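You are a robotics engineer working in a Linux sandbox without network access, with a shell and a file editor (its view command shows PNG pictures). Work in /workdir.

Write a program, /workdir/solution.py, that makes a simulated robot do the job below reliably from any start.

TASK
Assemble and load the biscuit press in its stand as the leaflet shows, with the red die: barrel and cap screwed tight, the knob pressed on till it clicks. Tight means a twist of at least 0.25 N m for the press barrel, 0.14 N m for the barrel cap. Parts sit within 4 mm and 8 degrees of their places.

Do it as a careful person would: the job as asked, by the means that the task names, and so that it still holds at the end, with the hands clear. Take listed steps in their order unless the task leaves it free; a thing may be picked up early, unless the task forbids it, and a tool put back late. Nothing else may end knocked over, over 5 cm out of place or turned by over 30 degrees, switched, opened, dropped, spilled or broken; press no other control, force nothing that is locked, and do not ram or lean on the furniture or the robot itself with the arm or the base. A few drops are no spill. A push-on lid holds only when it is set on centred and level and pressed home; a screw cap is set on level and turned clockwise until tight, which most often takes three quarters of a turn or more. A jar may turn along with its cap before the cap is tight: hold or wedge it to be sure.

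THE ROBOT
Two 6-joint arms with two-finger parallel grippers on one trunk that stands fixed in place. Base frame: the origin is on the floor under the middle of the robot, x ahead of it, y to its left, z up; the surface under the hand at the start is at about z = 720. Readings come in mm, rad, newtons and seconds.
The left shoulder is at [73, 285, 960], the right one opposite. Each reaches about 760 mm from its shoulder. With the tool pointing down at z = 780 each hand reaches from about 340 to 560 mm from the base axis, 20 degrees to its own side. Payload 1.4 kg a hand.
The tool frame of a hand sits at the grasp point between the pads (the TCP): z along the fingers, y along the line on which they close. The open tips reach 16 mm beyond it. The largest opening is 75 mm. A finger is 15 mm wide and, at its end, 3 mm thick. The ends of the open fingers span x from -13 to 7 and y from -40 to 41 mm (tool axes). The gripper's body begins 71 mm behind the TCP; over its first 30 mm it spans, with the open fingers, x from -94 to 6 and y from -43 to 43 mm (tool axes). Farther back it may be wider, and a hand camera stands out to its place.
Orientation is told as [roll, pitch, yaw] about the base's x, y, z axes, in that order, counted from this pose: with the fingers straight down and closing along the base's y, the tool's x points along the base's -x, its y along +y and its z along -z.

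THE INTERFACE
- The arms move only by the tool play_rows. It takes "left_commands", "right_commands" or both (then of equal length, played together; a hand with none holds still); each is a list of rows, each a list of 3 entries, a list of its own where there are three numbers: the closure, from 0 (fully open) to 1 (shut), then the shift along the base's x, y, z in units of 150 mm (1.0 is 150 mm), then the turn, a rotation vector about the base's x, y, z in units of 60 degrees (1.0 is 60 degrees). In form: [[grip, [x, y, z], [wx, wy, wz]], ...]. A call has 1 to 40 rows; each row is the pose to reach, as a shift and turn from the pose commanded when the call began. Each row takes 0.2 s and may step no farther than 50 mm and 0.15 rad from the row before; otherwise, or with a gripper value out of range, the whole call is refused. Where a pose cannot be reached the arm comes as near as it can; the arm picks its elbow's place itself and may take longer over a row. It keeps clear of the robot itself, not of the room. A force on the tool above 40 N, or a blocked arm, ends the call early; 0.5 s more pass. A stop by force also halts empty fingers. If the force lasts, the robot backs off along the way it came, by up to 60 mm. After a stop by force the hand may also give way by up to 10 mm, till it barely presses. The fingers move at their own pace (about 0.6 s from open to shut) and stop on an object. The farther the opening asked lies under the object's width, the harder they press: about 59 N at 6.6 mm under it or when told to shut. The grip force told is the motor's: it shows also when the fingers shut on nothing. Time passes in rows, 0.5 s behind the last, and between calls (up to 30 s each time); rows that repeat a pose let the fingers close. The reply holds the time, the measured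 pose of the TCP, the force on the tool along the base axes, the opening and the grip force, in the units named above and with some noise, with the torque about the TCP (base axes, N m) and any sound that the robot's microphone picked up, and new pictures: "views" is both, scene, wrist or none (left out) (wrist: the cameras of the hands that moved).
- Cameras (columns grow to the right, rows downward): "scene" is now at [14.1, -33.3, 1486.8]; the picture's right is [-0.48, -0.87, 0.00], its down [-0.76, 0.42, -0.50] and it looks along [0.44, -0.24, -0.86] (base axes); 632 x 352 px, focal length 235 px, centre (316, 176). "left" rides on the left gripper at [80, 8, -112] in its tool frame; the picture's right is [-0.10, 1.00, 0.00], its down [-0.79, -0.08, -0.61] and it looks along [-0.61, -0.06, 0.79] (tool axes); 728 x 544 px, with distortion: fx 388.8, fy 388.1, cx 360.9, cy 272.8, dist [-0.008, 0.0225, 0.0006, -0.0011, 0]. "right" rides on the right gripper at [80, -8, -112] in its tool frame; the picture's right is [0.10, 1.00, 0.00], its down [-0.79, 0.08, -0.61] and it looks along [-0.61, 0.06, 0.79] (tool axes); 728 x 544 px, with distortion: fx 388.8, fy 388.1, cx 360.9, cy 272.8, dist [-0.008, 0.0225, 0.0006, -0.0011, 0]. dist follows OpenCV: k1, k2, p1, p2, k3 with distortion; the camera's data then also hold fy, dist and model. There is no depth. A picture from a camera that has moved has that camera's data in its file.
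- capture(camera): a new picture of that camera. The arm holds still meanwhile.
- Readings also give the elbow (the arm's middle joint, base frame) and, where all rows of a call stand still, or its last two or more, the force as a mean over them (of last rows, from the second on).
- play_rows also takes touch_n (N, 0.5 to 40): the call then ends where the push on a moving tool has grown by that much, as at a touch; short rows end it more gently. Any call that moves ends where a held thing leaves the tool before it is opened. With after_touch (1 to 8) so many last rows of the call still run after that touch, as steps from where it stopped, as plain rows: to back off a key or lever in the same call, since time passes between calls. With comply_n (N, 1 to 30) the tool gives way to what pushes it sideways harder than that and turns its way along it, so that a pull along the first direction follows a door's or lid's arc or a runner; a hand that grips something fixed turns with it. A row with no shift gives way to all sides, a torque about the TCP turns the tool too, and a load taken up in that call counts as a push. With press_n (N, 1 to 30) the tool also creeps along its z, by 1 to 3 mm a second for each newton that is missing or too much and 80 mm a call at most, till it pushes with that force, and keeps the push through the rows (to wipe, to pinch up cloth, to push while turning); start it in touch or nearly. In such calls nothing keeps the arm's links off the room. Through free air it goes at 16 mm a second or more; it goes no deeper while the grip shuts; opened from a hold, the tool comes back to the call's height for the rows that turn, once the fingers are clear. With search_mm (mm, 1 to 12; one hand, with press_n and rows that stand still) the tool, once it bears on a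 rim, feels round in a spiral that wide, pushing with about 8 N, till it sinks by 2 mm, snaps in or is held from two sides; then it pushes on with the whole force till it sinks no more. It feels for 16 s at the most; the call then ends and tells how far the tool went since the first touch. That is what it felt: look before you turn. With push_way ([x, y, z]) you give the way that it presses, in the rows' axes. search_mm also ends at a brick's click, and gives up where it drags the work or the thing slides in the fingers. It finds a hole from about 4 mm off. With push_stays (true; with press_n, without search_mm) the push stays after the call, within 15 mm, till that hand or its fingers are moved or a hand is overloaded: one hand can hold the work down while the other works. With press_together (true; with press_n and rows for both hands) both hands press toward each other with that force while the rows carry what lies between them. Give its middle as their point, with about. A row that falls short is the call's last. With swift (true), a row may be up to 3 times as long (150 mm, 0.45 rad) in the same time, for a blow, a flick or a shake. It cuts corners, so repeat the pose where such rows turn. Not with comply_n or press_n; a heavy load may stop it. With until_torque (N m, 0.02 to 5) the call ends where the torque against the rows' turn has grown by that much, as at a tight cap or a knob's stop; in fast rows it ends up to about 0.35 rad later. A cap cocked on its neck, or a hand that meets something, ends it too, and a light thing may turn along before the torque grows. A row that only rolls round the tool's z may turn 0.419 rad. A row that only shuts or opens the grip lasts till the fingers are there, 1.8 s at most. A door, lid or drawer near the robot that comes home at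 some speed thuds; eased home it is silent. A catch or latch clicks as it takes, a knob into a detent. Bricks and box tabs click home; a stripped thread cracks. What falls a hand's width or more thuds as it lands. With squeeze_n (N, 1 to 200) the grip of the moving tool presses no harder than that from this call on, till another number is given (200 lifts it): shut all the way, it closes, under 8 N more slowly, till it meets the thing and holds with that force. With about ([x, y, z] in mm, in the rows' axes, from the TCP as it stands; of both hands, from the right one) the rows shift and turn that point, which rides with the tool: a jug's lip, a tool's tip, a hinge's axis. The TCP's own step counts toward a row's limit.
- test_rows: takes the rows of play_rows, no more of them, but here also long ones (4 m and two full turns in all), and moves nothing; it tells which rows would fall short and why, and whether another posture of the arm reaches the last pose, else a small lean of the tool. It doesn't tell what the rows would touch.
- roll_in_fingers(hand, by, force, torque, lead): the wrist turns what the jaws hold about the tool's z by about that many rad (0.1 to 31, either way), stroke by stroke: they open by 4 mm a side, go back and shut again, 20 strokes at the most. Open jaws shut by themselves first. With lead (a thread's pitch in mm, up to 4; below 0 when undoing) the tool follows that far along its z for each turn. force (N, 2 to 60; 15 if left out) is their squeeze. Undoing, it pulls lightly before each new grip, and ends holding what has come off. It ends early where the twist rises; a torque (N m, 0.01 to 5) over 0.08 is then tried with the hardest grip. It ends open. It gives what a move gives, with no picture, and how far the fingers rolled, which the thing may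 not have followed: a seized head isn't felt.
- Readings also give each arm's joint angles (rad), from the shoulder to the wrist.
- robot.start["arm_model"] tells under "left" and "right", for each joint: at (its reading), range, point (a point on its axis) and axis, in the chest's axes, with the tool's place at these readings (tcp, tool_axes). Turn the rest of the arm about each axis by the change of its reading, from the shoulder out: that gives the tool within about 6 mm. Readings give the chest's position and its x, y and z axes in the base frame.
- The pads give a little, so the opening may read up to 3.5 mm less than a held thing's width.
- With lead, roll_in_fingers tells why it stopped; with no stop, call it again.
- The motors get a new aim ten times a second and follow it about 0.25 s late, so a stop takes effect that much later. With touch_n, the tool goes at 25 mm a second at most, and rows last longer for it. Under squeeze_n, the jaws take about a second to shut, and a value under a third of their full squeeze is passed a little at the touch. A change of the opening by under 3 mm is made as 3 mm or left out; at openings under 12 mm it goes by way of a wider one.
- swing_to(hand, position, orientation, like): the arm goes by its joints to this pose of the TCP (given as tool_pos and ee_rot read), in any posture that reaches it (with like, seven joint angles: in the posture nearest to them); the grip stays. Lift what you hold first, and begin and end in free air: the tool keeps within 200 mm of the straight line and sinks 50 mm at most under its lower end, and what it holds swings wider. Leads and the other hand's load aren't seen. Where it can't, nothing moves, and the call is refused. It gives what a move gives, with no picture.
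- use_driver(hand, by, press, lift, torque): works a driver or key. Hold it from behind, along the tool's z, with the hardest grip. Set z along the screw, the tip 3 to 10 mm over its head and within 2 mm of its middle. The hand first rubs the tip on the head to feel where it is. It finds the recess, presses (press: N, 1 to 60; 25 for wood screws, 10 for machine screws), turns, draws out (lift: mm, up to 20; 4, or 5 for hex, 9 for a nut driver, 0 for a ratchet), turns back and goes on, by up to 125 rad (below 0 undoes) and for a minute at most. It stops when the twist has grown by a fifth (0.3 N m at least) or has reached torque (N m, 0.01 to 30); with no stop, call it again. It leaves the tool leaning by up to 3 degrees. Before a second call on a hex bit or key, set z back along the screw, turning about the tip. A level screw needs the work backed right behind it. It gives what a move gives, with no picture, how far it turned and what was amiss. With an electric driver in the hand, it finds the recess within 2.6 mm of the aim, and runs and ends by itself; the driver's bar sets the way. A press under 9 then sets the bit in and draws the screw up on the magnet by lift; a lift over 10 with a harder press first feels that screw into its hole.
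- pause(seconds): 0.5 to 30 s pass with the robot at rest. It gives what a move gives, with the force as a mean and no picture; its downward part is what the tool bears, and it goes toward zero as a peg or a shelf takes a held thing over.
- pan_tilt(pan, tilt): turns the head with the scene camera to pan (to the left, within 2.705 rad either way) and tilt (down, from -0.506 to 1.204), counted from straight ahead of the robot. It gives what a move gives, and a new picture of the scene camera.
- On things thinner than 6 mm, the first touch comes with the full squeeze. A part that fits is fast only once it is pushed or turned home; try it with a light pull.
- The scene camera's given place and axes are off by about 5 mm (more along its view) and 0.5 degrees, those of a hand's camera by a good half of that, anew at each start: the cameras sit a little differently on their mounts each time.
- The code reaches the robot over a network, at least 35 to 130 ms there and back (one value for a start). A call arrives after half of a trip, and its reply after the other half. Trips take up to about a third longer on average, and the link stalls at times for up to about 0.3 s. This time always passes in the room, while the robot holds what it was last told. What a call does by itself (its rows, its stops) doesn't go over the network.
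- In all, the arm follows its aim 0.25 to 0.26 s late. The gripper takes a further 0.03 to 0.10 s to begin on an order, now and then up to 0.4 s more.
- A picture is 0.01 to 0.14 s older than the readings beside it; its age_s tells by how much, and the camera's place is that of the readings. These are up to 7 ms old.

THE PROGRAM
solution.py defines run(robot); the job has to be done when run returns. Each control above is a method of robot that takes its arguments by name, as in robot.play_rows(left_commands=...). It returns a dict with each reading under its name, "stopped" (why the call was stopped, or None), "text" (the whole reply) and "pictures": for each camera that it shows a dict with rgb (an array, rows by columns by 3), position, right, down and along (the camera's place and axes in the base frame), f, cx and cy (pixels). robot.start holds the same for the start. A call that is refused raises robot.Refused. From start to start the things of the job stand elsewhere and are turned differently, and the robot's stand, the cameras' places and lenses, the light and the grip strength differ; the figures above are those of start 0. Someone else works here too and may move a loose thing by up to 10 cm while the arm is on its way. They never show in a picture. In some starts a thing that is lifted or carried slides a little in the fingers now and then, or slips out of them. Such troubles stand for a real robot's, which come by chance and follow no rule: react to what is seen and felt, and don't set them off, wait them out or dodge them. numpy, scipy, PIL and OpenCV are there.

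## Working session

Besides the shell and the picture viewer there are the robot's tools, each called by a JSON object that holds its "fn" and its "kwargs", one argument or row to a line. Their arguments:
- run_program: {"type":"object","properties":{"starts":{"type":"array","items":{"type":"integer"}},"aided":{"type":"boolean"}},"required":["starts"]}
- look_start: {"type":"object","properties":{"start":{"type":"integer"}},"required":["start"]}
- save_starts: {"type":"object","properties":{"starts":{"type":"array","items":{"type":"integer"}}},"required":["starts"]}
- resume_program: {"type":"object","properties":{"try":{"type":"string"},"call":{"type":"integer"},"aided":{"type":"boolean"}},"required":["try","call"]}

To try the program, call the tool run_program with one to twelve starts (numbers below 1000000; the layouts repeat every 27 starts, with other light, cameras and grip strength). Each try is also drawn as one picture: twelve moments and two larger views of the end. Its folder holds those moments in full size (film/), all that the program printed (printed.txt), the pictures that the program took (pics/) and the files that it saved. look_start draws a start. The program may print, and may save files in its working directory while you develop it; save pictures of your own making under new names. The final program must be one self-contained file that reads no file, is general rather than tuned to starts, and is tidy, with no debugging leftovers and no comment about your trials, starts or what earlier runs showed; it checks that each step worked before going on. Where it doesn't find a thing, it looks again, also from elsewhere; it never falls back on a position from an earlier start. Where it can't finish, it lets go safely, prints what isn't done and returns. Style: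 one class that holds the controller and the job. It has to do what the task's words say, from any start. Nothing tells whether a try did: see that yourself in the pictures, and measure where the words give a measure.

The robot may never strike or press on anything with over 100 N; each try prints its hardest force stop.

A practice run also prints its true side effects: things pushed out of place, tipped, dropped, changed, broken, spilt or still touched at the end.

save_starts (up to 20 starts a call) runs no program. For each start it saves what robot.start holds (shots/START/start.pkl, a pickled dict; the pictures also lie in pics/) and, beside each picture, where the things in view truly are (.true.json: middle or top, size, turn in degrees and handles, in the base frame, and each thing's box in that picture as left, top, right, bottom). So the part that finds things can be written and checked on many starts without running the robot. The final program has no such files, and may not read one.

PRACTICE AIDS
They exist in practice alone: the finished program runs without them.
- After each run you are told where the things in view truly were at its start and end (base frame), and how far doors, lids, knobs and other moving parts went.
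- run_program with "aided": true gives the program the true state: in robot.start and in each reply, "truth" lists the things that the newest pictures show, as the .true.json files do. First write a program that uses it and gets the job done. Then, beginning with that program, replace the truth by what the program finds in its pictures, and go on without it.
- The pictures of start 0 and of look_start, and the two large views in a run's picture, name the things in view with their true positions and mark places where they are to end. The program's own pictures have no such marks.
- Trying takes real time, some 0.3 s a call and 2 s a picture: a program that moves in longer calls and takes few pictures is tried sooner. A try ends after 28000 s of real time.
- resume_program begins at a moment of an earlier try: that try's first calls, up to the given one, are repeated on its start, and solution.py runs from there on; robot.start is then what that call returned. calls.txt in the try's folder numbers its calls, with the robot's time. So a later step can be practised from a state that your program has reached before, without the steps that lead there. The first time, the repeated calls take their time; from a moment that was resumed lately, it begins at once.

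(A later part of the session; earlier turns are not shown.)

```bash
cd /workdir/dev/src; cat 1_geometry.py 2_models.py
```

```text
"""Assemble and load the biscuit press: ring, red die, barrel, dough, plunger, cap, knob.

Every picture is matched against edge models of the parts. One Kalman filter holds the poses
of the parts together with the errors of both arms and of the cameras, so the robot calibrates
itself while it works. Grasps and paths are planned against the filter's world. Lengths are in
mm, angles in rad; a pose is a 4 x 4 matrix, and most helpers also take stacks of poses.
"""
from contextlib import suppress
from functools import cache
from itertools import product
from types import SimpleNamespace as Record

import cv2
import numpy as np
from numpy.linalg import inv, norm, solve
from scipy.spatial import ConvexHull
from scipy.spatial.transform import Rotation

cv2.setNumThreads(1)

DEG = np.pi / 180
X, Y, Z = np.eye(3)
CHANCE = np.random.default_rng(0)


# ---------------------------------------------------------------- poses

def pose(shift=(0, 0, 0), turn=(0, 0, 0)):
    """The pose with this shift and rotation vector."""
    shift, turn = np.broadcast_arrays(np.asarray(shift, float), np.asarray(turn, float))
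    out = np.zeros(shift.shape[:-1] + (4, 4))
    matrices = Rotation.from_rotvec(turn.reshape(-1, 3).copy()).as_matrix()
    out[..., :3, :3] = matrices.reshape(shift.shape + (3,))
    out[..., :3, 3] = shift
    out[..., 3, 3] = 1
    return out


def spin(axis, angle):
    return pose(turn=np.multiply.outer(angle, axis))


def slide(axis, length):
    return pose(np.multiply.outer(length, axis))


def nudge(step):
    """The pose of a six-vector: shift, then rotation vector."""
    return pose(step[..., :3], step[..., 3:])


def twist(frame):
    """The six-vector of a pose; undoes nudge."""
    return np.concatenate([frame[..., :3, 3], Rotation.from_matrix(frame[..., :3, :3]).as_rotvec()], -1)


def carry(frame, points):
    """Points of a frame, expressed in its parent."""
    return points @ frame[..., :3, :3].swapaxes(-1, -2) + frame[..., None, :3, 3]


def adjoint(frame):
    """Matrix that expresses a small motion of a frame in its parent's coordinates."""
    out = np.zeros((6, 6))
    out[:3, :3] = out[3:, 3:] = frame[:3, :3]
    out[:3, 3:] = np.cross(frame[:3, 3], frame[:3, :3].T).T
    return out


def spread(shift, turn):
    """Covariance of a pose from standard deviations in mm and degrees."""
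    return np.diag(np.r_[np.ones(3) * shift, np.ones(3) * turn * DEG] ** 2)


def lean(frame):
    """Angle between a frame's z axis and the vertical."""
    return np.arccos(np.clip(frame[..., 2, 2], -1, 1))


def upset(frame):
    """0 for a pose that is about upright, 1 on its side and 2 upside down."""
    return int(frame[2, 2] < 0.5) + int(frame[2, 2] < -0.5)


def level(frame, height):
    """The upright pose at this height that is nearest to a pose."""
    return pose((*frame[:2, 3], height), Z * np.arctan2(frame[1, 0], frame[0, 0]))


def pose_gap(first, second):
    """How far poses differ in mm, with a degree counting for about as much as a mm."""
    return norm((first - second)[..., :3, :] * (42, 42, 42, 1), axis=(-2, -1))


def bearing(frame):
    """How far a frame is turned clockwise about the z axis, from -1 rad on."""
    return (np.arctan2(frame[0, 1], frame[0, 0]) + 1) % (2 * np.pi) - 1


def in_steps(start, tools):
    """The poses of a path, with more put in wherever a step would be too long for one row."""
    path = [start]
    for tool in tools:
        move = twist(inv(path[-1]) @ tool)
        count = int(max(norm(move[:3]) / 46, norm(move[3:]) / 0.145)) + 1
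        path.extend(path[-1] @ nudge(np.outer(np.arange(1, count + 1) / count, move)))
    return np.array(path[1:])


# ---------------------------------------------------------------- arms

SIDE = {"left": 1, "right": -1}
FINGERS_DOWN = spin(Y, np.pi)
JOINT_OFFSETS = [(0, 0, 0), (20, 0, 0), (0, 0, 264), (245, 0, 60), (0, 0, -74), (0, 0, 0)]
JOINT_AXES = np.array([Z, Y, Y, Y, X, Z])
JOINT_ZEROS = np.array([0, 0, -np.pi / 2, -np.pi / 2, 0, 0])
JOINT_MIN = np.array([-2.0, -1.535, 0.35, -1.535, -1.535, -2.059])
JOINT_MAX = np.array([2.0, 2.059, 3.054, 1.535, 1.535, 2.059])
JOINT_FLEX = np.array([0, 0.04, 0.02, 0.45, 1.0, 0]) * DEG     # per N m of load
JOINT_GIVE = 1 / np.array([80, 80, 80, 10, 10, 10])             # of the motors, per N m
JOINT_FRICTION = np.array([0.17, 0.42, 0.28, 0.33, 0.22, 0.19]) * DEG     # how far a joint trails its aim
SHOULDER_PLAY = 0.12 * DEG
TOOL = pose((-44, 0, -166.3)) @ FINGERS_DOWN
LINK_MASSES = [(1, (0, 0, 132), 1.5), (2, (122, 0, 30), 1.0), (3, (0, 0, -37), 0.8),
               (5, (0, 0, -41), 0.7), (5, (-124, 0, -55), 0.1)]    # joint, centre, kg


def shoulder(hand):
    return np.array([60, 300.0 * SIDE[hand], 960])


def joint_frames(hand, joints, errors=None):
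    """Poses of the six joints after their turns; errors are extra poses ahead of each joint."""
    frame, frames = pose(shoulder(hand)), []
    for j in range(6):
        frame = frame @ pose(JOINT_OFFSETS[j])
        if errors is not None:
            frame = frame @ errors[j]
        frame = frame @ spin(JOINT_AXES[j], joints[..., j] + JOINT_ZEROS[j])
        frames.append(frame)
    return frames


def forward(hand, joints):
    """Tool pose of the ideal arm, as the robot reads and is commanded."""
    return joint_frames(hand, joints)[-1] @ TOOL


def backward(hand, tool):
    """Joint angles of the ideal arm for a tool pose; out of reach, the elbow leaves its range."""
    flange = tool @ inv(TOOL)
    wrist = flange[..., :3, 3] - shoulder(hand)
    swing = np.arctan2(wrist[..., 1], wrist[..., 0])
    rest = spin(Z, -swing) @ flange
    pitch = np.arctan2(rest[..., 0, 2], rest[..., 2, 2])
    out = np.hypot(wrist[..., 0], wrist[..., 1]) - 20 + 74 * np.sin(pitch)
    up = wrist[..., 2] + 74 * np.cos(pitch)
    upper, fore = 264, np.hypot(245, 60)
    bend = np.arccos(np.clip((out**2 + up**2 - upper**2 - fore**2) / (2 * upper * fore), -1, 1))
    lift = np.arctan2(out, up) - np.arctan2(fore * np.sin(bend), upper + fore * np.cos(bend))
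    elbow = bend + np.arctan2(60, 245)
    return np.stack([swing, lift, elbow, pitch + np.pi - lift - elbow,
                     np.arcsin(np.clip(-rest[..., 1, 2], -1, 1)),
                     np.arctan2(rest[..., 1, 0], rest[..., 1, 1])], -1)


def joint_room(joints):
    """Angle left to the nearest joint limit."""
    return np.minimum(joints - JOINT_MIN, JOINT_MAX - joints).min(-1)


def stretch(joints):
    """From 0 to 1 as the elbow straightens; near full reach the readings are far less true."""
    return np.clip((0.95 - joints[..., 2]) / 0.6, 0, 1)


def jacobian(hand, joints, point):
    """Per joint: how its turn moves a point of the tool (m) and turns the tool."""
    frames = np.array(joint_frames(hand, joints))
    axes = (frames[:, :3, :3] @ JOINT_AXES[:, :, None])[:, :, 0]
    return np.c_[np.cross(axes, point - frames[:, :3, 3]) / 1000, axes]


def sag(hand, joints):
    """How far the arm's own weight bends each joint beyond its reading."""
    frames, torque = joint_frames(hand, joints), np.zeros(np.shape(joints))
    for link, centre, mass in LINK_MASSES:
        centre = frames[link][..., :3, :] @ (*centre, 1)
        for j in range(1, link + 1):
            arm, axis = centre - frames[j][..., :3, 3], frames[j][..., :3, :3] @ JOINT_AXES[j]
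            torque[..., j] += 9.81e-3 * mass * (arm[..., 0] * axis[..., 1] - arm[..., 1] * axis[..., 0])
    return torque * JOINT_FLEX


def finger_hulls(width):
    """Corner points of the convex pieces of the gripper, in the tool frame."""
    tip = [(5.5, 0, 16), (5.9, 2.6, 16.3), (-8.2, 0, 15), (-8.2, 2.6, 15)]
    middle = [(6, 0, -11.5), (6.1, 7.4, -11.5), (-31, 0, -11.5), (-31, 4, -11.5)]
    root = [(6.4, 0, -50), (6.4, 23.2, -50), (-64, 0, -50), (-64, 20, -50)]
    plate = list(product((-94, 9), (-3, 25), (-72, -60)))
    pieces = [(np.array(piece, float) + (0, width / 2, 0)) * (1, side, 1)
              for piece in (tip + middle, middle + root, root + plate) for side in (1, -1)]
    return pieces + [np.array(list(product((-94, 9), (-44, 44), (-101, -60))), float)]


def hand_balls(width):
    """Balls (x, y, z, radius) that fill the gripper, its camera and the wrist."""
    finger = [(3.7, 1.5, 14.5, 1.7), (-1.5, 1.5, 14.2, 1.7), (-6.6, 1.5, 13.5, 1.7)]
    for z, thick, back in ((8, 4, -14), (0, 5.4, -21), (-11, 7.4, -31), (-23, 12, -41),
                           (-36, 17, -52), (-52, 23, -68)):
        finger += [(x, thick / 2, z, thick / 2) for x in np.linspace(6 - thick / 2, back + thick / 2, 4)]
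    finger += [(x, y, -68, 7) for x in np.linspace(-88, 3, 6) for y in (2, 18)]
    finger = np.array(finger) + (0, width / 2, 0, 0)
    body = [(x, y, -80, 16) for x in np.linspace(-80, -8, 4) for y in (-29, 0, 29)]
    body += [(-44, 0, -120, 42), (-44, 0, -166, 42), (20, 0, -119, 15), (50, 0, -119, 15)]
    body += [(85, y, -118.5, 17) for y in (-8, 8)]
    return np.vstack([finger, finger * (1, -1, 1, 1), body])


def upper_arm(frames):
    """Centres of balls along the upper arm."""
    root, elbow = frames[1][..., None, :3, 3], frames[2][..., None, :3, 3]
    return root + np.linspace(0, 1, 8)[:, None] * (elbow - root)


def forearm(frames):
    """Centres of balls along the forearm, and in the motor that stands out from the wrist."""
    elbow, wrist = frames[2][..., None, :3, 3], frames[3][..., None, :3, 3]
    motor = carry(frames[3], np.array([[68.0, 0, -74]]))
    return np.concatenate([wrist + np.linspace(0, 1, 5)[:, None] * (elbow - wrist), motor], -2)


def other_hand(hand):
    return "left" if hand == "right" else "right"


def between(route, *counts):
    """Postures along the legs of a route, so many on each leg."""
    counts = np.broadcast_to(counts, len(route) - 1)
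    return np.vstack([np.linspace(a, b, n, endpoint=False) for a, b, n in zip(route, route[1:], counts)] + [route[-1]])


# ---------------------------------------------------------------- models

BOARD_TOP, TABLE_TOP = 730.0, 720.0
BOARD_HALF, STAND_HALF = np.array([(360.0, 140.0), (75.0, 55.0)])


def outline(corners, z):
    """The sides of a level polygon as line segments."""
    return [((*a, z), (*b, z)) for a, b in zip(corners, np.roll(corners, -1, 0))]


def rectangle(x0, x1, y0, y1):
    return [(x0, y0), (x1, y0), (x1, y1), (x0, y1)]


def prism(corners, z0, z1):
    return [(*corner, z) for corner in corners for z in (z0, z1)]


def rings(*circles, count=8):
    """Points on level circles (radius, z) round the z axis."""
    angles = np.arange(count) * 2 * np.pi / count
    return np.vstack([np.c_[r * np.cos(angles), r * np.sin(angles), np.full(count, z)] for r, z in circles])


def along(lines, step):
    """Points and tangents spaced along line segments."""
    points, tangents = [np.zeros((0, 3))], [np.zeros((0, 3))]
    for a, b in np.array(lines, float):
        count = max(1, int(norm(b - a) / step))
        points.append(a + np.outer((np.arange(count) + 0.5) / count, b - a))
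        tangents.append(np.tile((b - a) / norm(b - a), (count, 1)))
    return np.vstack(points), np.vstack(tangents)


def model(circles=(), lines=(), walls=(), tubes=(), hulls=(), tints=(), step=2.0, rests=(0,), side=90, lookalikes=()):
    """A thing in its own frame (z up from its foot).

    circles (r, z), lines (a, b) and the sides of walls (r, z0, z1) show as edges in a picture;
    tubes (inner r, outer r, z0, z1) and convex hulls are its solid; tints pair a colour with
    points that show it. Its axis may lean by any of its rests (degrees, the usual one first), and
    is laid down leaning by side. Moved by one of its lookalikes, it shows nearly the same edges.
    """
    points, tangents = along(lines, step)
    for r, z in circles:
        circle = rings((r, z), count=int(2 * np.pi * r / step))
        points, tangents = np.vstack([points, circle]), np.vstack([tangents, np.cross(Z, circle) / r])
    skin = [rings((r, z0), (r, (z0 + z1) / 2), (r, z1), count=12) for _, r, z0, z1 in tubes]
    skin = np.vstack(skin + [np.array(hull, float) for hull in hulls] or [points])
    planes = [np.unique(ConvexHull(hull).equations.round(5), axis=0) for hull in hulls]
    centre = (skin.min(0) + skin.max(0)) / 2
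    return Record(points=points, tangents=tangents, walls=walls, tubes=tubes, planes=planes, tints=tints,
                  skin=skin, centre=centre, size=norm(skin - centre, axis=1).max(), rests=rests, side=side,
                  lookalikes=np.reshape(lookalikes, (-1, 4, 4)))


def board_model():
    top = rectangle(-359.6, 359.6, -139.6, 139.6)
    inner, outer = (along(outline(rectangle(-360 - d, 360 + d, -140 - d, 140 + d), 0), 50)[0] for d in (-14, 12))
    return model(lines=outline(top, -0.9), hulls=[prism(top, -10, -0.9)], step=6,
                 tints=[("pale", inner), ("dim", outer)])


def stand_model():
    base = rectangle(-74.15, 74.15, -54.4, 54.4)
    block = np.array([(47.8, 4.9), (47.8, 33.7), (10, 33.7), (34.6, 4.9)])
    blocks = [block * signs for signs in product((1, -1), repeat=2)]
    lines = outline(base, 0.5) + outline(base, 15.5)
    lines += [side for corners in blocks for z in (16.55, 28) for side in outline(corners, z)]
    return model(lines=lines, hulls=[prism(base, 0, 15.5)] + [prism(b, 16.55, 28) for b in blocks], step=3,
                 tints=[("dim", np.array(list(product((-65, -30, 30, 65), (-45, -18, 18, 45), (15,)))))])


def ring_model():
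    wings = [rectangle(side * 28.5, side * 43.6, -3.7, 3.7) for side in (1, -1)]
    lines = [side for wing in wings for z in (0.3, 15.8) for side in outline(wing, z)[:3]]
    lines += [((*corner, 0.3), (*corner, 15.8)) for wing in wings for corner in wing[1:3]]
    return model(circles=[(28.62, 24.3), (26.33, 24.3), (28.7, 0.3), (18, 5), (25.4, 5)], lines=2 * lines,
                 walls=[(29, 1, 23)], tubes=[(26.3, 28.6, 0.3, 24.3), (18, 28, 0.3, 5)],
                 hulls=[prism(wing, 0.3, 15.8) for wing in wings],
                 tints=[("steel", rings((27, 12), (20, 3)))], rests=(0, 90, 180),
                 lookalikes=spin(Z, np.arange(15, 180, 15) * DEG))


def die_model(colour):
    return model(circles=[(23.93, 7.9), (23.68, 0.75)], walls=[(24, 2, 6)], tubes=[(0, 23.7, 0, 7.9)],
                 tints=[(colour, rings((20, 6), (4, 8)))])


MODELS = {
    "board": board_model(),
    "stand": stand_model(),
    "green die": die_model("green"),
    "yellow die": die_model("yellow"),
    "die": die_model("red"),
    "knob": model(circles=[(17.5, 25.8), (17.7, 16.2), (11.7, 12), (11.5, 0.3)], walls=[(17.8, 17, 24), (11.7, 1, 12)],
                  tubes=[(0, 17.5, 16.2, 25.8), (0, 14, 14, 16.2), (0, 11.5, 0, 14), (0, 10, 25.8, 28.5)],
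                  tints=[("red", rings((14, 21), (7, 8)))], rests=(0, 70, 90, 180), side=95),
    "dough": model(circles=[(18.6, 69.6), (19.4, 1.2)], walls=[(20, 3, 67)],
                   tubes=[(0, 18.6, 0, 69.6), (0, 19.9, 4, 66)],
                   tints=[("yellow", rings((14, 8), (14, 35), (12, 67), count=6))], rests=(0, 90)),
    "cap": model(circles=[(28.9, 18.7), (28.7, 0.2), (26.5, 0.2)] + 3 * [(6.9, 19), (7, 12)], walls=[(28.9, 2, 17)],
                 tubes=[(26.5, 28.7, 0.2, 18.7), (0, 28.7, 12, 18.7)], tints=[("dark", rings((24, 5), (20, 15)))],
                 rests=(0, 90, 180), lookalikes=pose(18.9 * Z, np.pi * X)),
    "barrel": model(circles=[(24.47, 0), (24.47, 99.7), (21.5, 0), (21.5, 99.7), (26.8, 44.9), (26.8, 74.9)],
                    walls=[(24.6, 3, 43), (24.6, 77, 97), (27, 47, 73)],
                    tubes=[(21.5, 24.47, 0, 99.7), (21.5, 26.8, 44.9, 74.9)],
                    tints=[("dark", rings((27, 53), (27, 61), (27, 69), count=18)[np.arange(54) % 18 < 2])],
                    rests=(90, 0, 180), lookalikes=pose(np.outer((100, 120), Z), np.pi * X)),
    "ring": ring_model(),
    "plunger": model(circles=[(20.26, 12.1), (20.5, 0.3), (3, 66.3)], walls=[(20.7, 1, 11), (4.9, 14, 62)],
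                     tubes=[(0, 20.26, 0.3, 12.1), (0, 4.9, 12.1, 63), (0, 3, 63, 66.3)],
                     tints=[("steel", rings((16, 8), (1, 45)))], rests=(0, 106), side=106),
}

# The counters behind and to the right of the work table, and what stands on them, in the board's frame.
SURROUNDINGS = model(hulls=[prism(rectangle(-900, 900, 235, 900), -300, 145),
                            prism(rectangle(-900, 900, 285, 900), 0, 420),
                            prism(rectangle(397, 900, -120, 900), 100, 145),
                            prism(rectangle(410, 900, -120, 900), -300, 145),
                            prism(rectangle(460, 900, -120, 900), 0, 220)])

# The robot's own table and, round the z axis, the foot of an arm.
TRUNK = model(hulls=[prism(rectangle(-200, 165, -445, 445), 760, 866)])
ARM_FOOT = model(tubes=[(0, 62, -100, 52)], circles=[(62, 0)])


def squeezed(shape, axis, width):
    """A soft, round shape that is pressed to this width along an axis of its frame."""
    factor = width / (2 * shape.walls[0][0])
    press = np.eye(3) - (1 - factor) * np.outer(axis, axis)
    return Record(**{**vars(shape), "points": shape.points @ press, "tangents": shape.tangents @ press,
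                     "walls": np.array(shape.walls) * (factor, 1, 1),
                     "tubes": np.array(shape.tubes) * (1, factor, 1, 1)})


def finger_model(width):
    """The fingers' edges as their own camera sees them."""
    chains = np.array([[(5.9, 2.6, 16.3), (6.1, 7.4, -11.5), (6.35, 23.2, -50)],
                       [(5, 0, 15.9), (-8.2, 0, 14.8), (-44, 1.6, -28.4)]]) + (0, width / 2, 0)
    return model(lines=[chain[i:i + 2] * (1, side, 1) for chain in chains for i in (0, 1) for side in (1, -1)])


@cache
def hand_model(width):
    """The solid of a gripper with its wrist and its camera, in the tool frame."""
    wrist, camera = product((-86, -2), (-42, 42), (-208, -101)), product((-2, 101), (-22, 22), (-135, -101))
    return model(hulls=finger_hulls(width) + [list(wrist), list(camera)])


def distance(shape, points):
    """Lower bound of the distance from points (in the shape's frame) to its solid; negative inside."""
    out = np.full(points.shape[:-1], np.inf)
    radius, z = np.hypot(points[..., 0], points[..., 1]), points[..., 2]
    for _, outer, z0, z1 in shape.tubes:
        out = np.minimum(out, np.maximum(radius - outer, np.maximum(z0 - z, z - z1)))
    for planes in shape.planes:
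        out = np.minimum(out, (points @ planes[:, :3].T + planes[:, 3]).max(-1))
    return out


def eased(gap, bonus):
    """A gap that counts as wider by up to the bonus, as long as it is a gap."""
    return gap + np.clip(1.5 * gap, 0, bonus)


def hidden(shape, points, eye, skin=0.25):
    """Which of the points the shape hides from the eye; all in the shape's frame."""
    rays, out = eye - points, np.zeros(len(points), bool)
    a = (rays[:, :2] ** 2).sum(1) + 1e-12
    b, c = (points[:, :2] * rays[:, :2]).sum(1), (points[:, :2] ** 2).sum(1)
    with np.errstate(all="ignore"):
        for inner, outer, z0, z1 in shape.tubes:
            ends = (np.array([[z0 + skin], [z1 - skin]]) - points[:, 2]) / rays[:, 2]
            first, last = np.maximum(ends.min(0), 0), np.minimum(ends.max(0), 1)
            t = np.array([first, last, np.clip(-b / a, first, last)])
            radius = np.sqrt(a * t * t + 2 * b * t + c)
            out |= (first < last) & (radius[2] < outer - skin) & (radius.max(0) > inner + skin * (inner > 0))
        for planes in shape.planes:
            rate = rays @ planes[:, :3].T
            t = -(points @ planes[:, :3].T + planes[:, 3] + skin) / rate
            out |= np.where(rate < 0, t, 0).max(1).clip(0) < np.where(rate >= 0, t, 1).min(1).clip(None, 1)
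    return out
```

```bash
cd /workdir/dev/src; cat 4_filter.py 5_finding.py
```

```text
# ---------------------------------------------------------------- the robot and its job

LINK_DOUBT = [spread(2, 0.35 + 1.1 * axis) for axis in JOINT_AXES]
GOOD_SUPPORT = 0.35       # share of a model's edges that a picture must show to confirm a pose
FOUND_SUPPORT = 0.40      # the same for a thing that is searched for
SURE_SUPPORT = 0.55       # the same where one or two pictures have to do
SIGHT_LINE = np.array([-0.36, 0, 0.93])     # from a hand's camera past its fingertips
FLOOR_BONUS = 10.0        # well-known flat surfaces may be approached this much closer
PAD = np.array([-1.0, 0, 11])               # the spot of the finger pads that meets a part's axis
TIP = np.array([-1.0, 0, 16])
TIP_CORNERS = np.array([(5.5, 16.0), (-8.2, 15.0)]) - PAD[::2]
TOP_TILTS = np.arange(-60, 76, 7.5) * DEG
SIDE_TILTS = np.array([-135, -112, -90, -75, -60, -45, 45, 60, 75, 90, 112, 135, 180]) * DEG
GRASP_TURNS = np.arange(0, 360, 15) * DEG
BACK_OFF = 60.0
HOVER = 30.0
STROKE_STEP = 5 * DEG
RELAY_COST = 3.0          # for putting a part down on its way and taking it anew
TURNOVER_COST = 12.0      # for bringing a part that is upside down onto its side
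AWKWARD = 14.0            # a plan that costs more is hardly feasible
LEEWAY = np.r_[4, 0, 5, np.array([15, 4, 15]) * DEG]        # how far off a makeshift grasp may be
ATTEMPTS = 30
PITCH = 3.0
ROLL = 48.0               # how far the lying barrel may roll by itself
RAISED = 86.5             # height of the plunger in the barrel while the knob is pressed on
BRACE_PAD = np.array([-1.0, 0, 13])         # the spot of the pads that meets its rod meanwhile
BRACE_REACH = 740.0                         # from the shoulder
BRACE_TILTS = np.array([85, 81]) * DEG
RUN_UP = 8.0                                # before the fingertips meet what they push
LONGEST_PUSH = 140.0
JUMP = 30.0                                 # how far a pushed thing may lurch once the soft arm has freed it
PECKS = np.vstack([np.zeros((3, 3)), rings((1.0, 0), count=6)[[0, 3, 1, 4, 2, 5]], rings((2.0, 0), count=6)])
DIE_PLAY = 2.5                              # how far off centre the die can be in the mouth of the ring
DIE_DEPTH = 22.0                            # let go any higher, it could tip on the rim and jam
RUBS = (1.5, 2.5, 3.5)                      # radii of the circles in which a part feels for an opening
SHAKE = np.array([0.4, 0.7, -0.6, 0.6, 0.6, 0.6]) * DEG
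SHAKE_FADE = np.array([1, -0.85, 0.7, -0.6, 0.5, -0.4, 0.3, -0.2, 0])

# The leaflet's steps. Heights are those of the part's foot over the foot of its base: where it
# could meet a rim (entries), where it is let go (release), where it then lies (rest) and where it
# ends (seat). On the part, the fingertips reach down to tip, and from the side they take it at one
# of its middles. Gripped with its squeeze (N), it is as wide as its width.
JOB = {
    "ring": Record(base="stand", entries=[28], release=15, rest=16, seat=16,
                   tip=13.5, middles=[12], squeeze=60, width=57),
    "die": Record(base="ring", entries=[24.3], release=19, rest=5, seat=5,
                  tip=5, middles=[4.5], squeeze=20, width=46.5),
    "barrel": Record(base="ring", entries=[24.3], release=18, rest=20.5, seat=12.5,
                     tip=48, middles=[60, 30, 88], squeeze=60, width=52),
    "dough": Record(base="barrel", entries=[100], release=46, rest=0, seat=0,
                    tip=60, middles=[35], squeeze=3, width=36),
    "plunger": Record(base="barrel", entries=[100], release=70, rest=70, seat=70,
                      tip=46, middles=[40], squeeze=40, width=9),
    "cap": Record(base="barrel", entries=[120, 100], release=93, rest=95.5, seat=88,
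                  tip=4, middles=[9.5], squeeze=40, width=57),
    "knob": Record(base="plunger", entries=[66.3], release=55, rest=54, seat=54,
                   tip=13, middles=[20], squeeze=60, width=34.5),
}
TIGHT = {"barrel": 0.25, "cap": 0.14}       # N m
TWIST_MARGIN = 0.22                         # N m, for the joints' friction in the readings
DROPPED = ("die", "dough")                  # the same either way up, and let go above their places


def grasps(name):
    """Tool poses in a part's frame. Rows: from above at each tilt, then from the side and below;
    columns: turns about the part's axis."""
    part = JOB[name]
    drops = (np.c_[np.sin(TOP_TILTS), np.cos(TOP_TILTS)] @ TIP_CORNERS.T).max(1)
    tilts, heights = np.vstack([np.c_[TOP_TILTS, part.tip + drops], grid(SIDE_TILTS, part.middles)]).T
    tilted = slide(Z, heights) @ spin(Y, -tilts) @ FINGERS_DOWN @ pose(-PAD)
    return spin(Z, GRASP_TURNS) @ tilted[:, None]


def cheapest(hand, frame, holds, costs, spots):
    """The plan that takes a part at this pose with the cheapest of these grasps."""
    grasp = holds.reshape(-1, 4, 4)[costs.argmin()].copy()
    return Record(hand=hand, frame=frame, grasp=grasp, cost=costs.min(), spots=spots)


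def parking(hand):
    return pose((275, 370 * SIDE[hand], 1005), Z * 0.3 * SIDE[hand]) @ FINGERS_DOWN


def open_width(name):
    return min(75, JOB[name].width + 25)


def precarious(name, frame):
    """Whether a short roll would take a part off the board from this pose in the board's frame."""
    ends = carry(frame, MODELS[name].centre[None]) + np.outer((-ROLL, ROLL), np.cross(frame[:3, 2], Z))
    return (abs(ends[:, :2]) > BOARD_HALF).any()


def grip_doubt(frame, shift, turn):
    """Covariance of a part at this pose in the tool: it can slide and turn between the pads."""
    local = adjoint(inv(frame) @ pose(PAD))
    own = spread(0.01, (0.01, 0.01, 0.5 * turn))
    return local @ spread((shift, 0.4, shift), (0.6, turn, 0.6)) @ local.T + own


class BiscuitPress:
    """Sees, plans and moves, and with that does the job."""

    def __init__(self, robot):
        self.robot = robot
        self.reply = robot.start
        self.joints = {hand: backward(hand, self.reading(hand)) for hand in SIDE}
        self.play = dict.fromkeys(SIDE, 0.0)
        self.droop = {hand: np.zeros(6) for hand in SIDE}
        self.command = {hand: self.reading(hand) for hand in SIDE}
        self.opening = {hand: robot.start[hand + "_gripper_width"] for hand in SIDE}
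        self.adrift = set()         # hands whose commanded pose is known only roughly
        self.lost = set()           # things that are not where they were last seen
        self.slack = 0.0            # how much closer than usual the hands may come to other things
        self.clicked = False        # whether the knob has been heard to click
        self.twists = {}            # the twists that the screwed parts have stood
        self.bracing = None         # the hand that lies on the cap
        self.sounds = []
        self.tried = []             # tool poses at which parts have been gone for or a hand was stopped
        self.setbacks = 0           # stops since a part was last taken
        self.origin = None          # where that part lay
        self.blocked = []           # places at which a part could not be put down
        self.home = None            # where the stand and the board were before they were pushed
        self.phantoms = {name: [] for name in MODELS}       # poses at which things did not prove to be
        self.misses = dict.fromkeys(MODELS, 0)      # pictures in a row that lacked a loose thing
        links = [*range(6), "tool", "jitter", "camera"]
        names = [*product(SIDE, links), "scene", *MODELS]
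        self.slots = {name: slice(6 * i, 6 * i + 6) for i, name in enumerate(names)}
        self.cov = np.zeros((6 * len(names), 6 * len(names)))
        self.frames, self.parents = {}, {}
        for hand in SIDE:
            for j in range(6):
                self.believe((hand, j), pose(), LINK_DOUBT[j])
            self.believe((hand, "tool"), pose(), spread(0.7, 0.2))
            self.believe((hand, "jitter"), pose(), spread(0.2, 0.04))
            mount = inv(self.reading(hand)) @ camera_pose(robot.start["pictures"][hand])
            self.believe((hand, "camera"), mount, spread((2, 2, 4), 0.2), hand)

    # ------------------------------------------------------------ the filter

    def believe(self, name, frame, cov, parent=None):
        """Start a frame afresh at this pose in its parent."""
        slot = self.slots[name]
        self.frames[name], self.parents[name] = frame, parent
        self.lost.discard(name)
        self.misses[name] = 0
        self.cov[slot, :] = self.cov[:, slot] = 0
        self.cov[slot, slot] = cov

    def loosen(self, name, cov):
        self.cov[self.slots[name], self.slots[name]] += cov

    def attach(self, name, parent, cov):
        """Let a thing ride with another parent from where it is now."""
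        self.believe(name, inv(self.world(parent)) @ self.world(name), cov, parent)

    def things(self):
        """The things whose places are known."""
        known = self.frames.keys() - self.lost
        return [name for name in MODELS if name in known and self.parents[name] in (None, *SIDE, *known)]

    def held(self, hand):
        return next((name for name in self.things() if self.parents[name] == hand), None)

    def true_arm(self, hand, joints):
        """Bent joint angles, joint frames and tool pose of the real arm at these readings."""
        bent = joints + sag(hand, joints)
        bent[..., 0] += self.play[hand]
        frames = joint_frames(hand, bent, [self.frames[hand, j] for j in range(6)])
        return bent, frames, frames[-1] @ TOOL @ self.frames[hand, "tool"] @ self.frames[hand, "jitter"]

    def aim(self, hand, tool):
        """The joint readings at which the real tool has this pose."""
        joints = backward(hand, tool)
        for _ in range(3):
            joints = backward(hand, tool @ inv(self.true_arm(hand, joints)[2]) @ forward(hand, joints))
        return joints

    def chain(self, name):
        """The world pose of a frame or hand, and the filter's frames it hangs on with theirs."""
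        if name in SIDE:
            bent, frames, tool = self.true_arm(name, self.joints[name])
            links = [((name, j), frames[j] @ spin(JOINT_AXES[j], -bent[j] - JOINT_ZEROS[j])) for j in range(6)]
            return tool, links + [((name, "tool"), tool), ((name, "jitter"), tool)]
        base, links = self.chain(self.parents[name]) if self.parents[name] else (pose(), [])
        frame = base @ self.frames[name]
        return frame, links + [(name, frame)]

    def world(self, name):
        return self.chain(name)[0]

    def relative(self, camera, name):
        """A thing's pose in a camera's frame, and how it changes with the filter's state."""
        (eye, eye_links), (frame, links) = self.chain(camera), self.chain(name)
        slope = np.zeros((6, len(self.cov)))
        for sign, group in ((1, links), (-1, eye_links)):
            for link, link_frame in group:
                slope[:, self.slots[link]] += sign * adjoint(inv(frame) @ link_frame)
        return inv(eye) @ frame, slope

    def measure(self, view, name, shape=None):
        """Fit a thing in the newest picture; a convincing fit corrects all that it depends on."""
        shape = shape or MODELS[name]
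        if name == "dough" and self.parents[name] in SIDE:
            shape = squeezed(shape, self.frames[name][1, :3], self.reply[self.parents[name] + "_gripper_width"] + 0.5)
        guess, slope = self.relative(view.camera, name)
        cov = slope @ self.cov @ slope.T + spread(0.12, 0.12 / shape.size / DEG)
        result = fit(view, shape, guess, cov, self.occluders(view.camera, name))
        if result is None:
            return None
        result.good = result.support > GOOD_SUPPORT and result.surprise < 40
        if result.good:
            gain = self.cov @ solve(cov, slope).T
            for _ in range(2):
                step = gain @ twist(inv(self.relative(view.camera, name)[0]) @ result.frame)
                for link, frame in self.frames.items():
                    self.frames[link] = frame @ nudge(step[self.slots[link]])
            self.cov -= gain @ (cov - result.cov) @ gain.T
            self.cov = (self.cov + self.cov.T) / 2
        view.seen[name] = result
        return result

    def occluders(self, camera, name):
        """The other things and the other hand, with their poses in the frame of a hand's camera."""
        solids = [(MODELS[other], self.world(other)) for other in self.things() if other not in (name, "board")]
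        other, back = other_hand(camera[0]), inv(self.world(camera))
        solids.append((hand_model(round(self.reply[other + "_gripper_width"])), self.world(other)))
        return [(shape, back @ frame) for shape, frame in solids if name not in SIDE]

    def study(self, hand, picture, fingers=False):
        """Take a hand camera's picture into the filter."""
        view = make_view(picture)
        view.camera = (hand, "camera")
        width = self.reply[hand + "_gripper_width"]
        swing = adjoint(inv(self.world(hand)) @ pose(shoulder(hand)))[:, 5] * 0.6 * SHOULDER_PLAY
        jitter = spread(0.4, 0.15) if self.held(hand) else spread(0.2, 0.04)
        jitter += spread(10, 1.2) * stretch(self.joints[hand]) ** 4
        self.believe((hand, "jitter"), pose(), jitter + np.outer(swing, swing))
        if fingers:
            self.measure(view, hand, finger_model(width))
        mount = self.frames[hand, "camera"]
        for piece in finger_hulls(width):
            cover(view, view.free, carry(inv(mount), piece))
        view.ahead, view.flow = mount[0] - (0, 0, 0, 10), None
        for name in sorted(self.things(), key=lambda name: (name != "stand", name != "board")):
            if self.parents[name] not in SIDE or self.parents[name] == hand:
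                result = self.measure(view, name)
                if result and self.parents[name] == "board" and (result.good or result.support < 0.2):
                    self.misses[name] = 0 if result.good else self.misses[name] + 1
        board, slope = self.relative(view.camera, "board")
        view.eye, view.doubt = inv(board), slope @ self.cov @ slope.T
        return view

    def reading(self, hand):
        turn = Rotation.from_euler("xyz", self.reply[hand + "_ee_rot"]).as_rotvec()
        return pose(self.reply[hand + "_tool_pos"], turn) @ FINGERS_DOWN

    def note(self, reply):
        """Take in the robot's reply."""
        self.reply = reply
        if reply.get("heard"):
            self.sounds.append(reply["heard"])
        for hand in SIDE:
            joints = backward(hand, self.reading(hand))
            slack = self.play[hand] - 0.42 * (joints[0] - self.joints[hand][0])
            self.play[hand] = np.clip(slack, -SHOULDER_PLAY, SHOULDER_PLAY)
            self.joints[hand] = joints
        return reply

    # ------------------------------------------------------------ finding things

    def find_board(self):
        """Find the board and the stand with the scene camera, turning the head until both show."""
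        spots = grid(np.arange(250, 700, 12), np.arange(-400, 400, 12), [BOARD_TOP])
        groups = [(spin(Z, yaw * DEG), spots) for yaw in range(-170, -10, 4)]
        for pan, tilt in ((0, 1.05), (0.3, 0.95), (-0.3, 0.95), (0, 0.8)):
            picture = self.note(self.robot.pan_tilt(pan=pan, tilt=tilt))["pictures"]["scene"]
            view = make_view(picture)
            view.eye = camera_pose(picture)
            cov = spread((10, 10, 6), (0.6, 0.6, 2.5))
            fits = [fit(view, MODELS["board"], inv(view.eye) @ frame, cov)
                    for frame in shortlist(MODELS["board"], [view], [view.free], groups, 1000.0)]
            best = max(filter(None, fits), key=lambda result: result.support, default=None)
            if best is None or best.support < GOOD_SUPPORT:
                continue
            self.believe("board", level(view.eye @ best.frame, BOARD_TOP), spread((8, 8, 0.01), (0.001, 0.001, 1)))
            view.eye, view.doubt = inv(best.frame), best.cov
            if self.find("stand", [view]):
                return
        raise RuntimeError("the board with the stand on it was not found")

    def ground(self, spots, name=None):
        """Height of the table, the board or the stand's base under spots of the board's frame."""
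        borne = BOARD_HALF + STAND_HALF.min() * (name == "stand")      # the stand may jut far over the edge
        height = np.where((abs(spots[:, :2]) < borne).all(1), 0.0, TABLE_TOP - BOARD_TOP)
        if name != "stand" and "stand" in self.things():
            local = carry(inv(self.frames["stand"]), np.c_[spots[:, :2], np.zeros(len(spots))])
            height[(abs(local[:, :2]) < STAND_HALF).all(1)] = 16
        return height

    def resting_groups(self, name, rest):
        """Candidate poses on the board, beside it and leaning over its edge, as (turn, positions)."""
        shape = MODELS[name]
        spots = grid(np.arange(-430, 420, 5.0), np.arange(-195, 240, 5.0), [0])
        ground = self.ground(spots, name)
        keyed = np.arange(0, 180, 15 if name == "ring" else 8) if shape.planes else [0]
        for yaw in keyed if rest % 180 == 0 else range(0, 360, 12):
            turn = spin(Z, yaw * DEG) @ spin(Y, rest * DEG) @ pose(-shape.centre)
            yield turn, spots + np.outer(ground - carry(turn, shape.skin)[:, 2].min(), Z)
            for outward in (X, -X, Y, -Y) if name != "stand" else ():
                beyond = spots @ outward - abs(outward[:2]) @ BOARD_HALF
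                tipped = spin(np.cross(Z, outward), (10 if rest % 180 else 20) * DEG) @ turn
                height = TABLE_TOP - BOARD_TOP - carry(tipped, shape.skin)[:, 2].min()
                yield tipped, spots[(beyond > -4) & (beyond < 28)] + height * Z

    def resting_doubt(self, name, frame, shift, yaw):
        """Covariance of a thing at rest: free to slide and turn, and to tip unless it lies flat."""
        shape = MODELS[name]
        skin, centre = carry(frame, shape.skin), carry(frame, shape.centre[None])
        gaps = skin[:, 2].min() - self.ground((skin + centre) / 2, name)
        flat = abs(gaps).max() < 1.5 and abs(lean(frame) / DEG - shape.rests).min() < 3.6
        rise, tip = (3, 7) if not flat and name != "stand" else (0.2, 0.15) if abs(frame[2, 2]) > 0.9 else (0.5, 1)
        local = adjoint(inv(frame) @ pose(centre[0]))
        return local @ spread((shift, shift, rise), (tip, tip, yaw)) @ local.T

    def verify(self, name, frame, views):
        """Refine a candidate pose over the views, nearest first; gives its support and the pose."""
        others = [(MODELS[other], inv(self.world("board")) @ self.world(other))
                  for other in self.things() if other not in (name, "board") and self.parents[other] not in SIDE]
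        views = [view for view in views if in_view(view, carry(inv(view.eye) @ frame, MODELS[name].centre[None])[0], 0)]
        cov, support, evidence = self.resting_doubt(name, frame, 4, 6), 0.0, 25.0
        for view in sorted(views, key=lambda view: norm(view.eye[:3, 3] - frame[:3, 3]))[:5]:
            back, local = inv(view.eye), adjoint(inv(frame))
            doubt = cov + 2 * local @ view.doubt @ local.T + spread(0.5, 0.5)
            result = fit(view, MODELS[name], back @ frame, doubt, [(shape, back @ at) for shape, at in others])
            if result:
                weight = result.count * ramp(result.share, 0.15, 0.45) * (300 / norm(result.frame[:3, 3])) ** 2
                support += weight * result.support * ramp(result.surprise, 60, 15)
                evidence += weight
            if result and result.support > GOOD_SUPPORT:
                gain = solve(doubt, cov).T
                frame = frame @ nudge(gain @ twist(inv(back @ frame) @ result.frame))
                cov = cov - gain @ (doubt - result.cov) @ gain.T
        centre = carry(frame, MODELS[name].centre[None])
        clash = any(distance(shape, carry(inv(at), centre))[0] < (0 if shape is MODELS["stand"] else 12)
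                    for shape, at in others)
        return (0.0 if clash else support / evidence), frame

    def likeliest(self, name, candidates):
        """The best of (support, pose) pairs; a pose counts less off the board, upset, or where it proved wrong."""
        weighed = [(0.0, None)]
        for support, frame in candidates:
            centre = carry(frame, MODELS[name].centre[None])[0]
            beyond = ramp((abs(centre[:2]) - BOARD_HALF).max(), 0, 25)
            unusual = abs(lean(frame) / DEG - MODELS[name].rests[0]) > 35
            weighed.append((support * (1 - 0.12 * beyond - 0.12 * unusual - 0.15 * self.doubted(name, frame)), frame))
        return max(weighed, key=lambda pair: pair[0])

    def doubted(self, name, frame):
        """Whether a thing has been believed at about this place of the board in vain."""
        return any(norm((frame - other)[:3, 3]) < 30 for other in self.phantoms[name])

    def disbelieve(self, name):
        self.phantoms[name].append(self.frames[name])
        self.lost.add(name)

    def find(self, name, views, needed=FOUND_SUPPORT):
        """Search these views for a loose thing, and take it into the filter if it is there."""
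        shape, masks = MODELS[name], [view.free.copy() for view in views]
        for (view, free), other in product(zip(views, masks), self.things()):
            if other not in (name, "board", "stand") and self.parents[other] not in SIDE:
                frame = inv(self.world("board") @ view.eye) @ self.world(other)
                cover(view, free, carry(frame, MODELS[other].skin))
        best, found = 0.0, None
        for rest in shape.rests:
            guesses = shortlist(shape, views, masks, self.resting_groups(name, rest))
            support, frame = self.likeliest(name, [self.verify(name, guess, views) for guess in guesses])
            if support > 0.6 * max(best, needed):
                rival = self.likeliest(name, self.rivals(name, frame, views))
                best, found = max((best, found), (support, frame), rival, key=lambda pair: pair[0])
            if best > SURE_SUPPORT + 0.1:
                break
        if best > needed:
            self.believe(name, found, self.resting_doubt(name, found, 5, 5), "board")
        return best > needed

    def rivals(self, name, frame, views):
        """The lookalikes of a pose, as verify gives them."""
        return [self.verify(name, guess, views) for guess in frame @ MODELS[name].lookalikes]

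    def mistaken(self, view, name):
        """Whether a lookalike of a loose thing's pose fits a picture better; it is then believed instead."""
        sight = (inv(self.frames[name]) @ view.eye)[:3, 3] - MODELS[name].centre
        if self.parents[name] != "board" or name == "barrel" and abs(sight[2]) > 0.9 * norm(sight):
            return False
        own = self.verify(name, self.frames[name], [view])[0]
        support, frame = max(self.rivals(name, self.frames[name], [view]), key=lambda pair: pair[0], default=(0, None))
        if support > own + 0.05:
            self.believe(name, frame, self.resting_doubt(name, frame, 3, 3), "board")
        return support > own + 0.05

    def look(self, hand, fingers=False):
        reply = self.send(hand, self.command[hand][None], views="wrist")
        return self.study(hand, reply["pictures"][hand], fingers)

    def look_at(self, hand, target, reach=330, roll=0.0, fingers=False):
        """Look at a point from about this far off, with the hand rolled about this much; None if it can't."""
        swings, tilts, rolls, reaches = grid(np.array([-30, 0, 30]) * DEG, np.arange(0, 61, 10) * DEG,
                                             roll + np.array([-40, 0, 40]) * DEG, reach * np.r_[0.8, 1, 1.3, 1.7]).T
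        heading = np.arctan2(*(target - shoulder(hand))[1::-1])
        tools = (pose(target) @ spin(Z, heading + swings) @ spin(Y, -tilts) @ spin(Z, rolls) @ FINGERS_DOWN
                 @ pose(-self.frames[hand, "camera"][:3, 3] - np.outer(reaches, SIGHT_LINE)))
        cost = (self.strain(hand, tools, self.opening[hand], 35) + abs(swings) + abs(tilts - 10 * DEG)
                + abs(rolls - roll) + 2 * abs(np.log(reaches / reach)))
        if not np.isfinite(cost.min()):
            return None
        try:
            self.travel(hand, tools[cost.argmin()])
        except InterruptedError as stop:
            if "out of reach" not in str(stop):
                raise
            return None
        return self.look(hand, fingers)

    def sweep(self, hand, roll=0.0, across=-50.0):
        """Views of the half of the board on this hand's side."""
        self.park(other_hand(hand))
        spots = carry(self.world("board"), grid(-SIDE[hand] * np.r_[50, 190, 330], [across], [0]))
        return [view for spot in spots if (view := self.look_at(hand, spot, 360, roll))]

    def survey(self):
        """Calibrate both hands on the stand and find all the parts."""
        for hand in SIDE:
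            self.park(hand)
        self.find_board()
        views = []
        for hand in SIDE:
            self.park(other_hand(hand))
            for roll in (0.6, -0.6):
                views.append(self.look_at(hand, self.world("stand")[:3, 3], 300, roll, fingers=True))
            views += self.sweep(hand)
        for name in MODELS:
            if name not in self.frames:
                self.find(name, list(filter(None, views)))
        return True

    def locate(self, name):
        """Find a thing anew: round its last place first, then all over the board; False if it is nowhere."""
        print(f"Looking for the {name} again.")
        last = self.world(name if name in self.frames else "board")[:3, 3] * (1, 1, 0) + BOARD_TOP * Z
        self.lost.add(name)
        for hand in SIDE:
            self.lift(hand, BOARD_TOP + 120 - self.world(hand)[2, 3])
        hand = min(SIDE, key=lambda hand: norm(self.world(hand)[:3, 3] - last))
        self.park(other_hand(hand))
        if name in JOB and norm((last - self.world("stand")[:3, 3])[:2]) < 60 and self.due(name):
            height = self.height(name) if self.parents.get(name) == "stand" else JOB[name].rest
            if name != "plunger":       # the others sink to their places by themselves
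                height = np.clip(height, JOB[name].seat, JOB[name].rest)
            if self.check_seat(hand, name, height):
                return True
        views = [self.look_at(hand, last, 330, roll) for roll in (0.6, -0.6)]
        for needed, sweep in ((SURE_SUPPORT, None), (FOUND_SUPPORT + 0.05, (0, -50)),
                              (FOUND_SUPPORT, (0.6, 60)), (FOUND_SUPPORT - 0.07, (-0.6, -110))):
            if sweep:
                views += [view for hand in SIDE for view in self.sweep(hand, *sweep)]
            self.lost |= {other for other in self.things() if self.misses[other] > 1 and other != "stand"}
            if self.find(name, list(filter(None, views)), needed):
                return True
        self.frames.pop(name, None)
        self.parents.pop(name, None)
        self.lost.discard(name)
        return False

    def refresh(self, *needed):
        """Find the needed things if they are lost; with free hands, also any other that has left its place."""
        for name in (*needed, *MODELS):
            gone = name in self.lost or name in self.frames and self.misses[name] > 1
            if name in needed and name not in self.things() or gone and not any(map(self.held, SIDE)):
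                if not self.locate(name) and name in needed:
                    raise RuntimeError(f"the {name} was not found")
```

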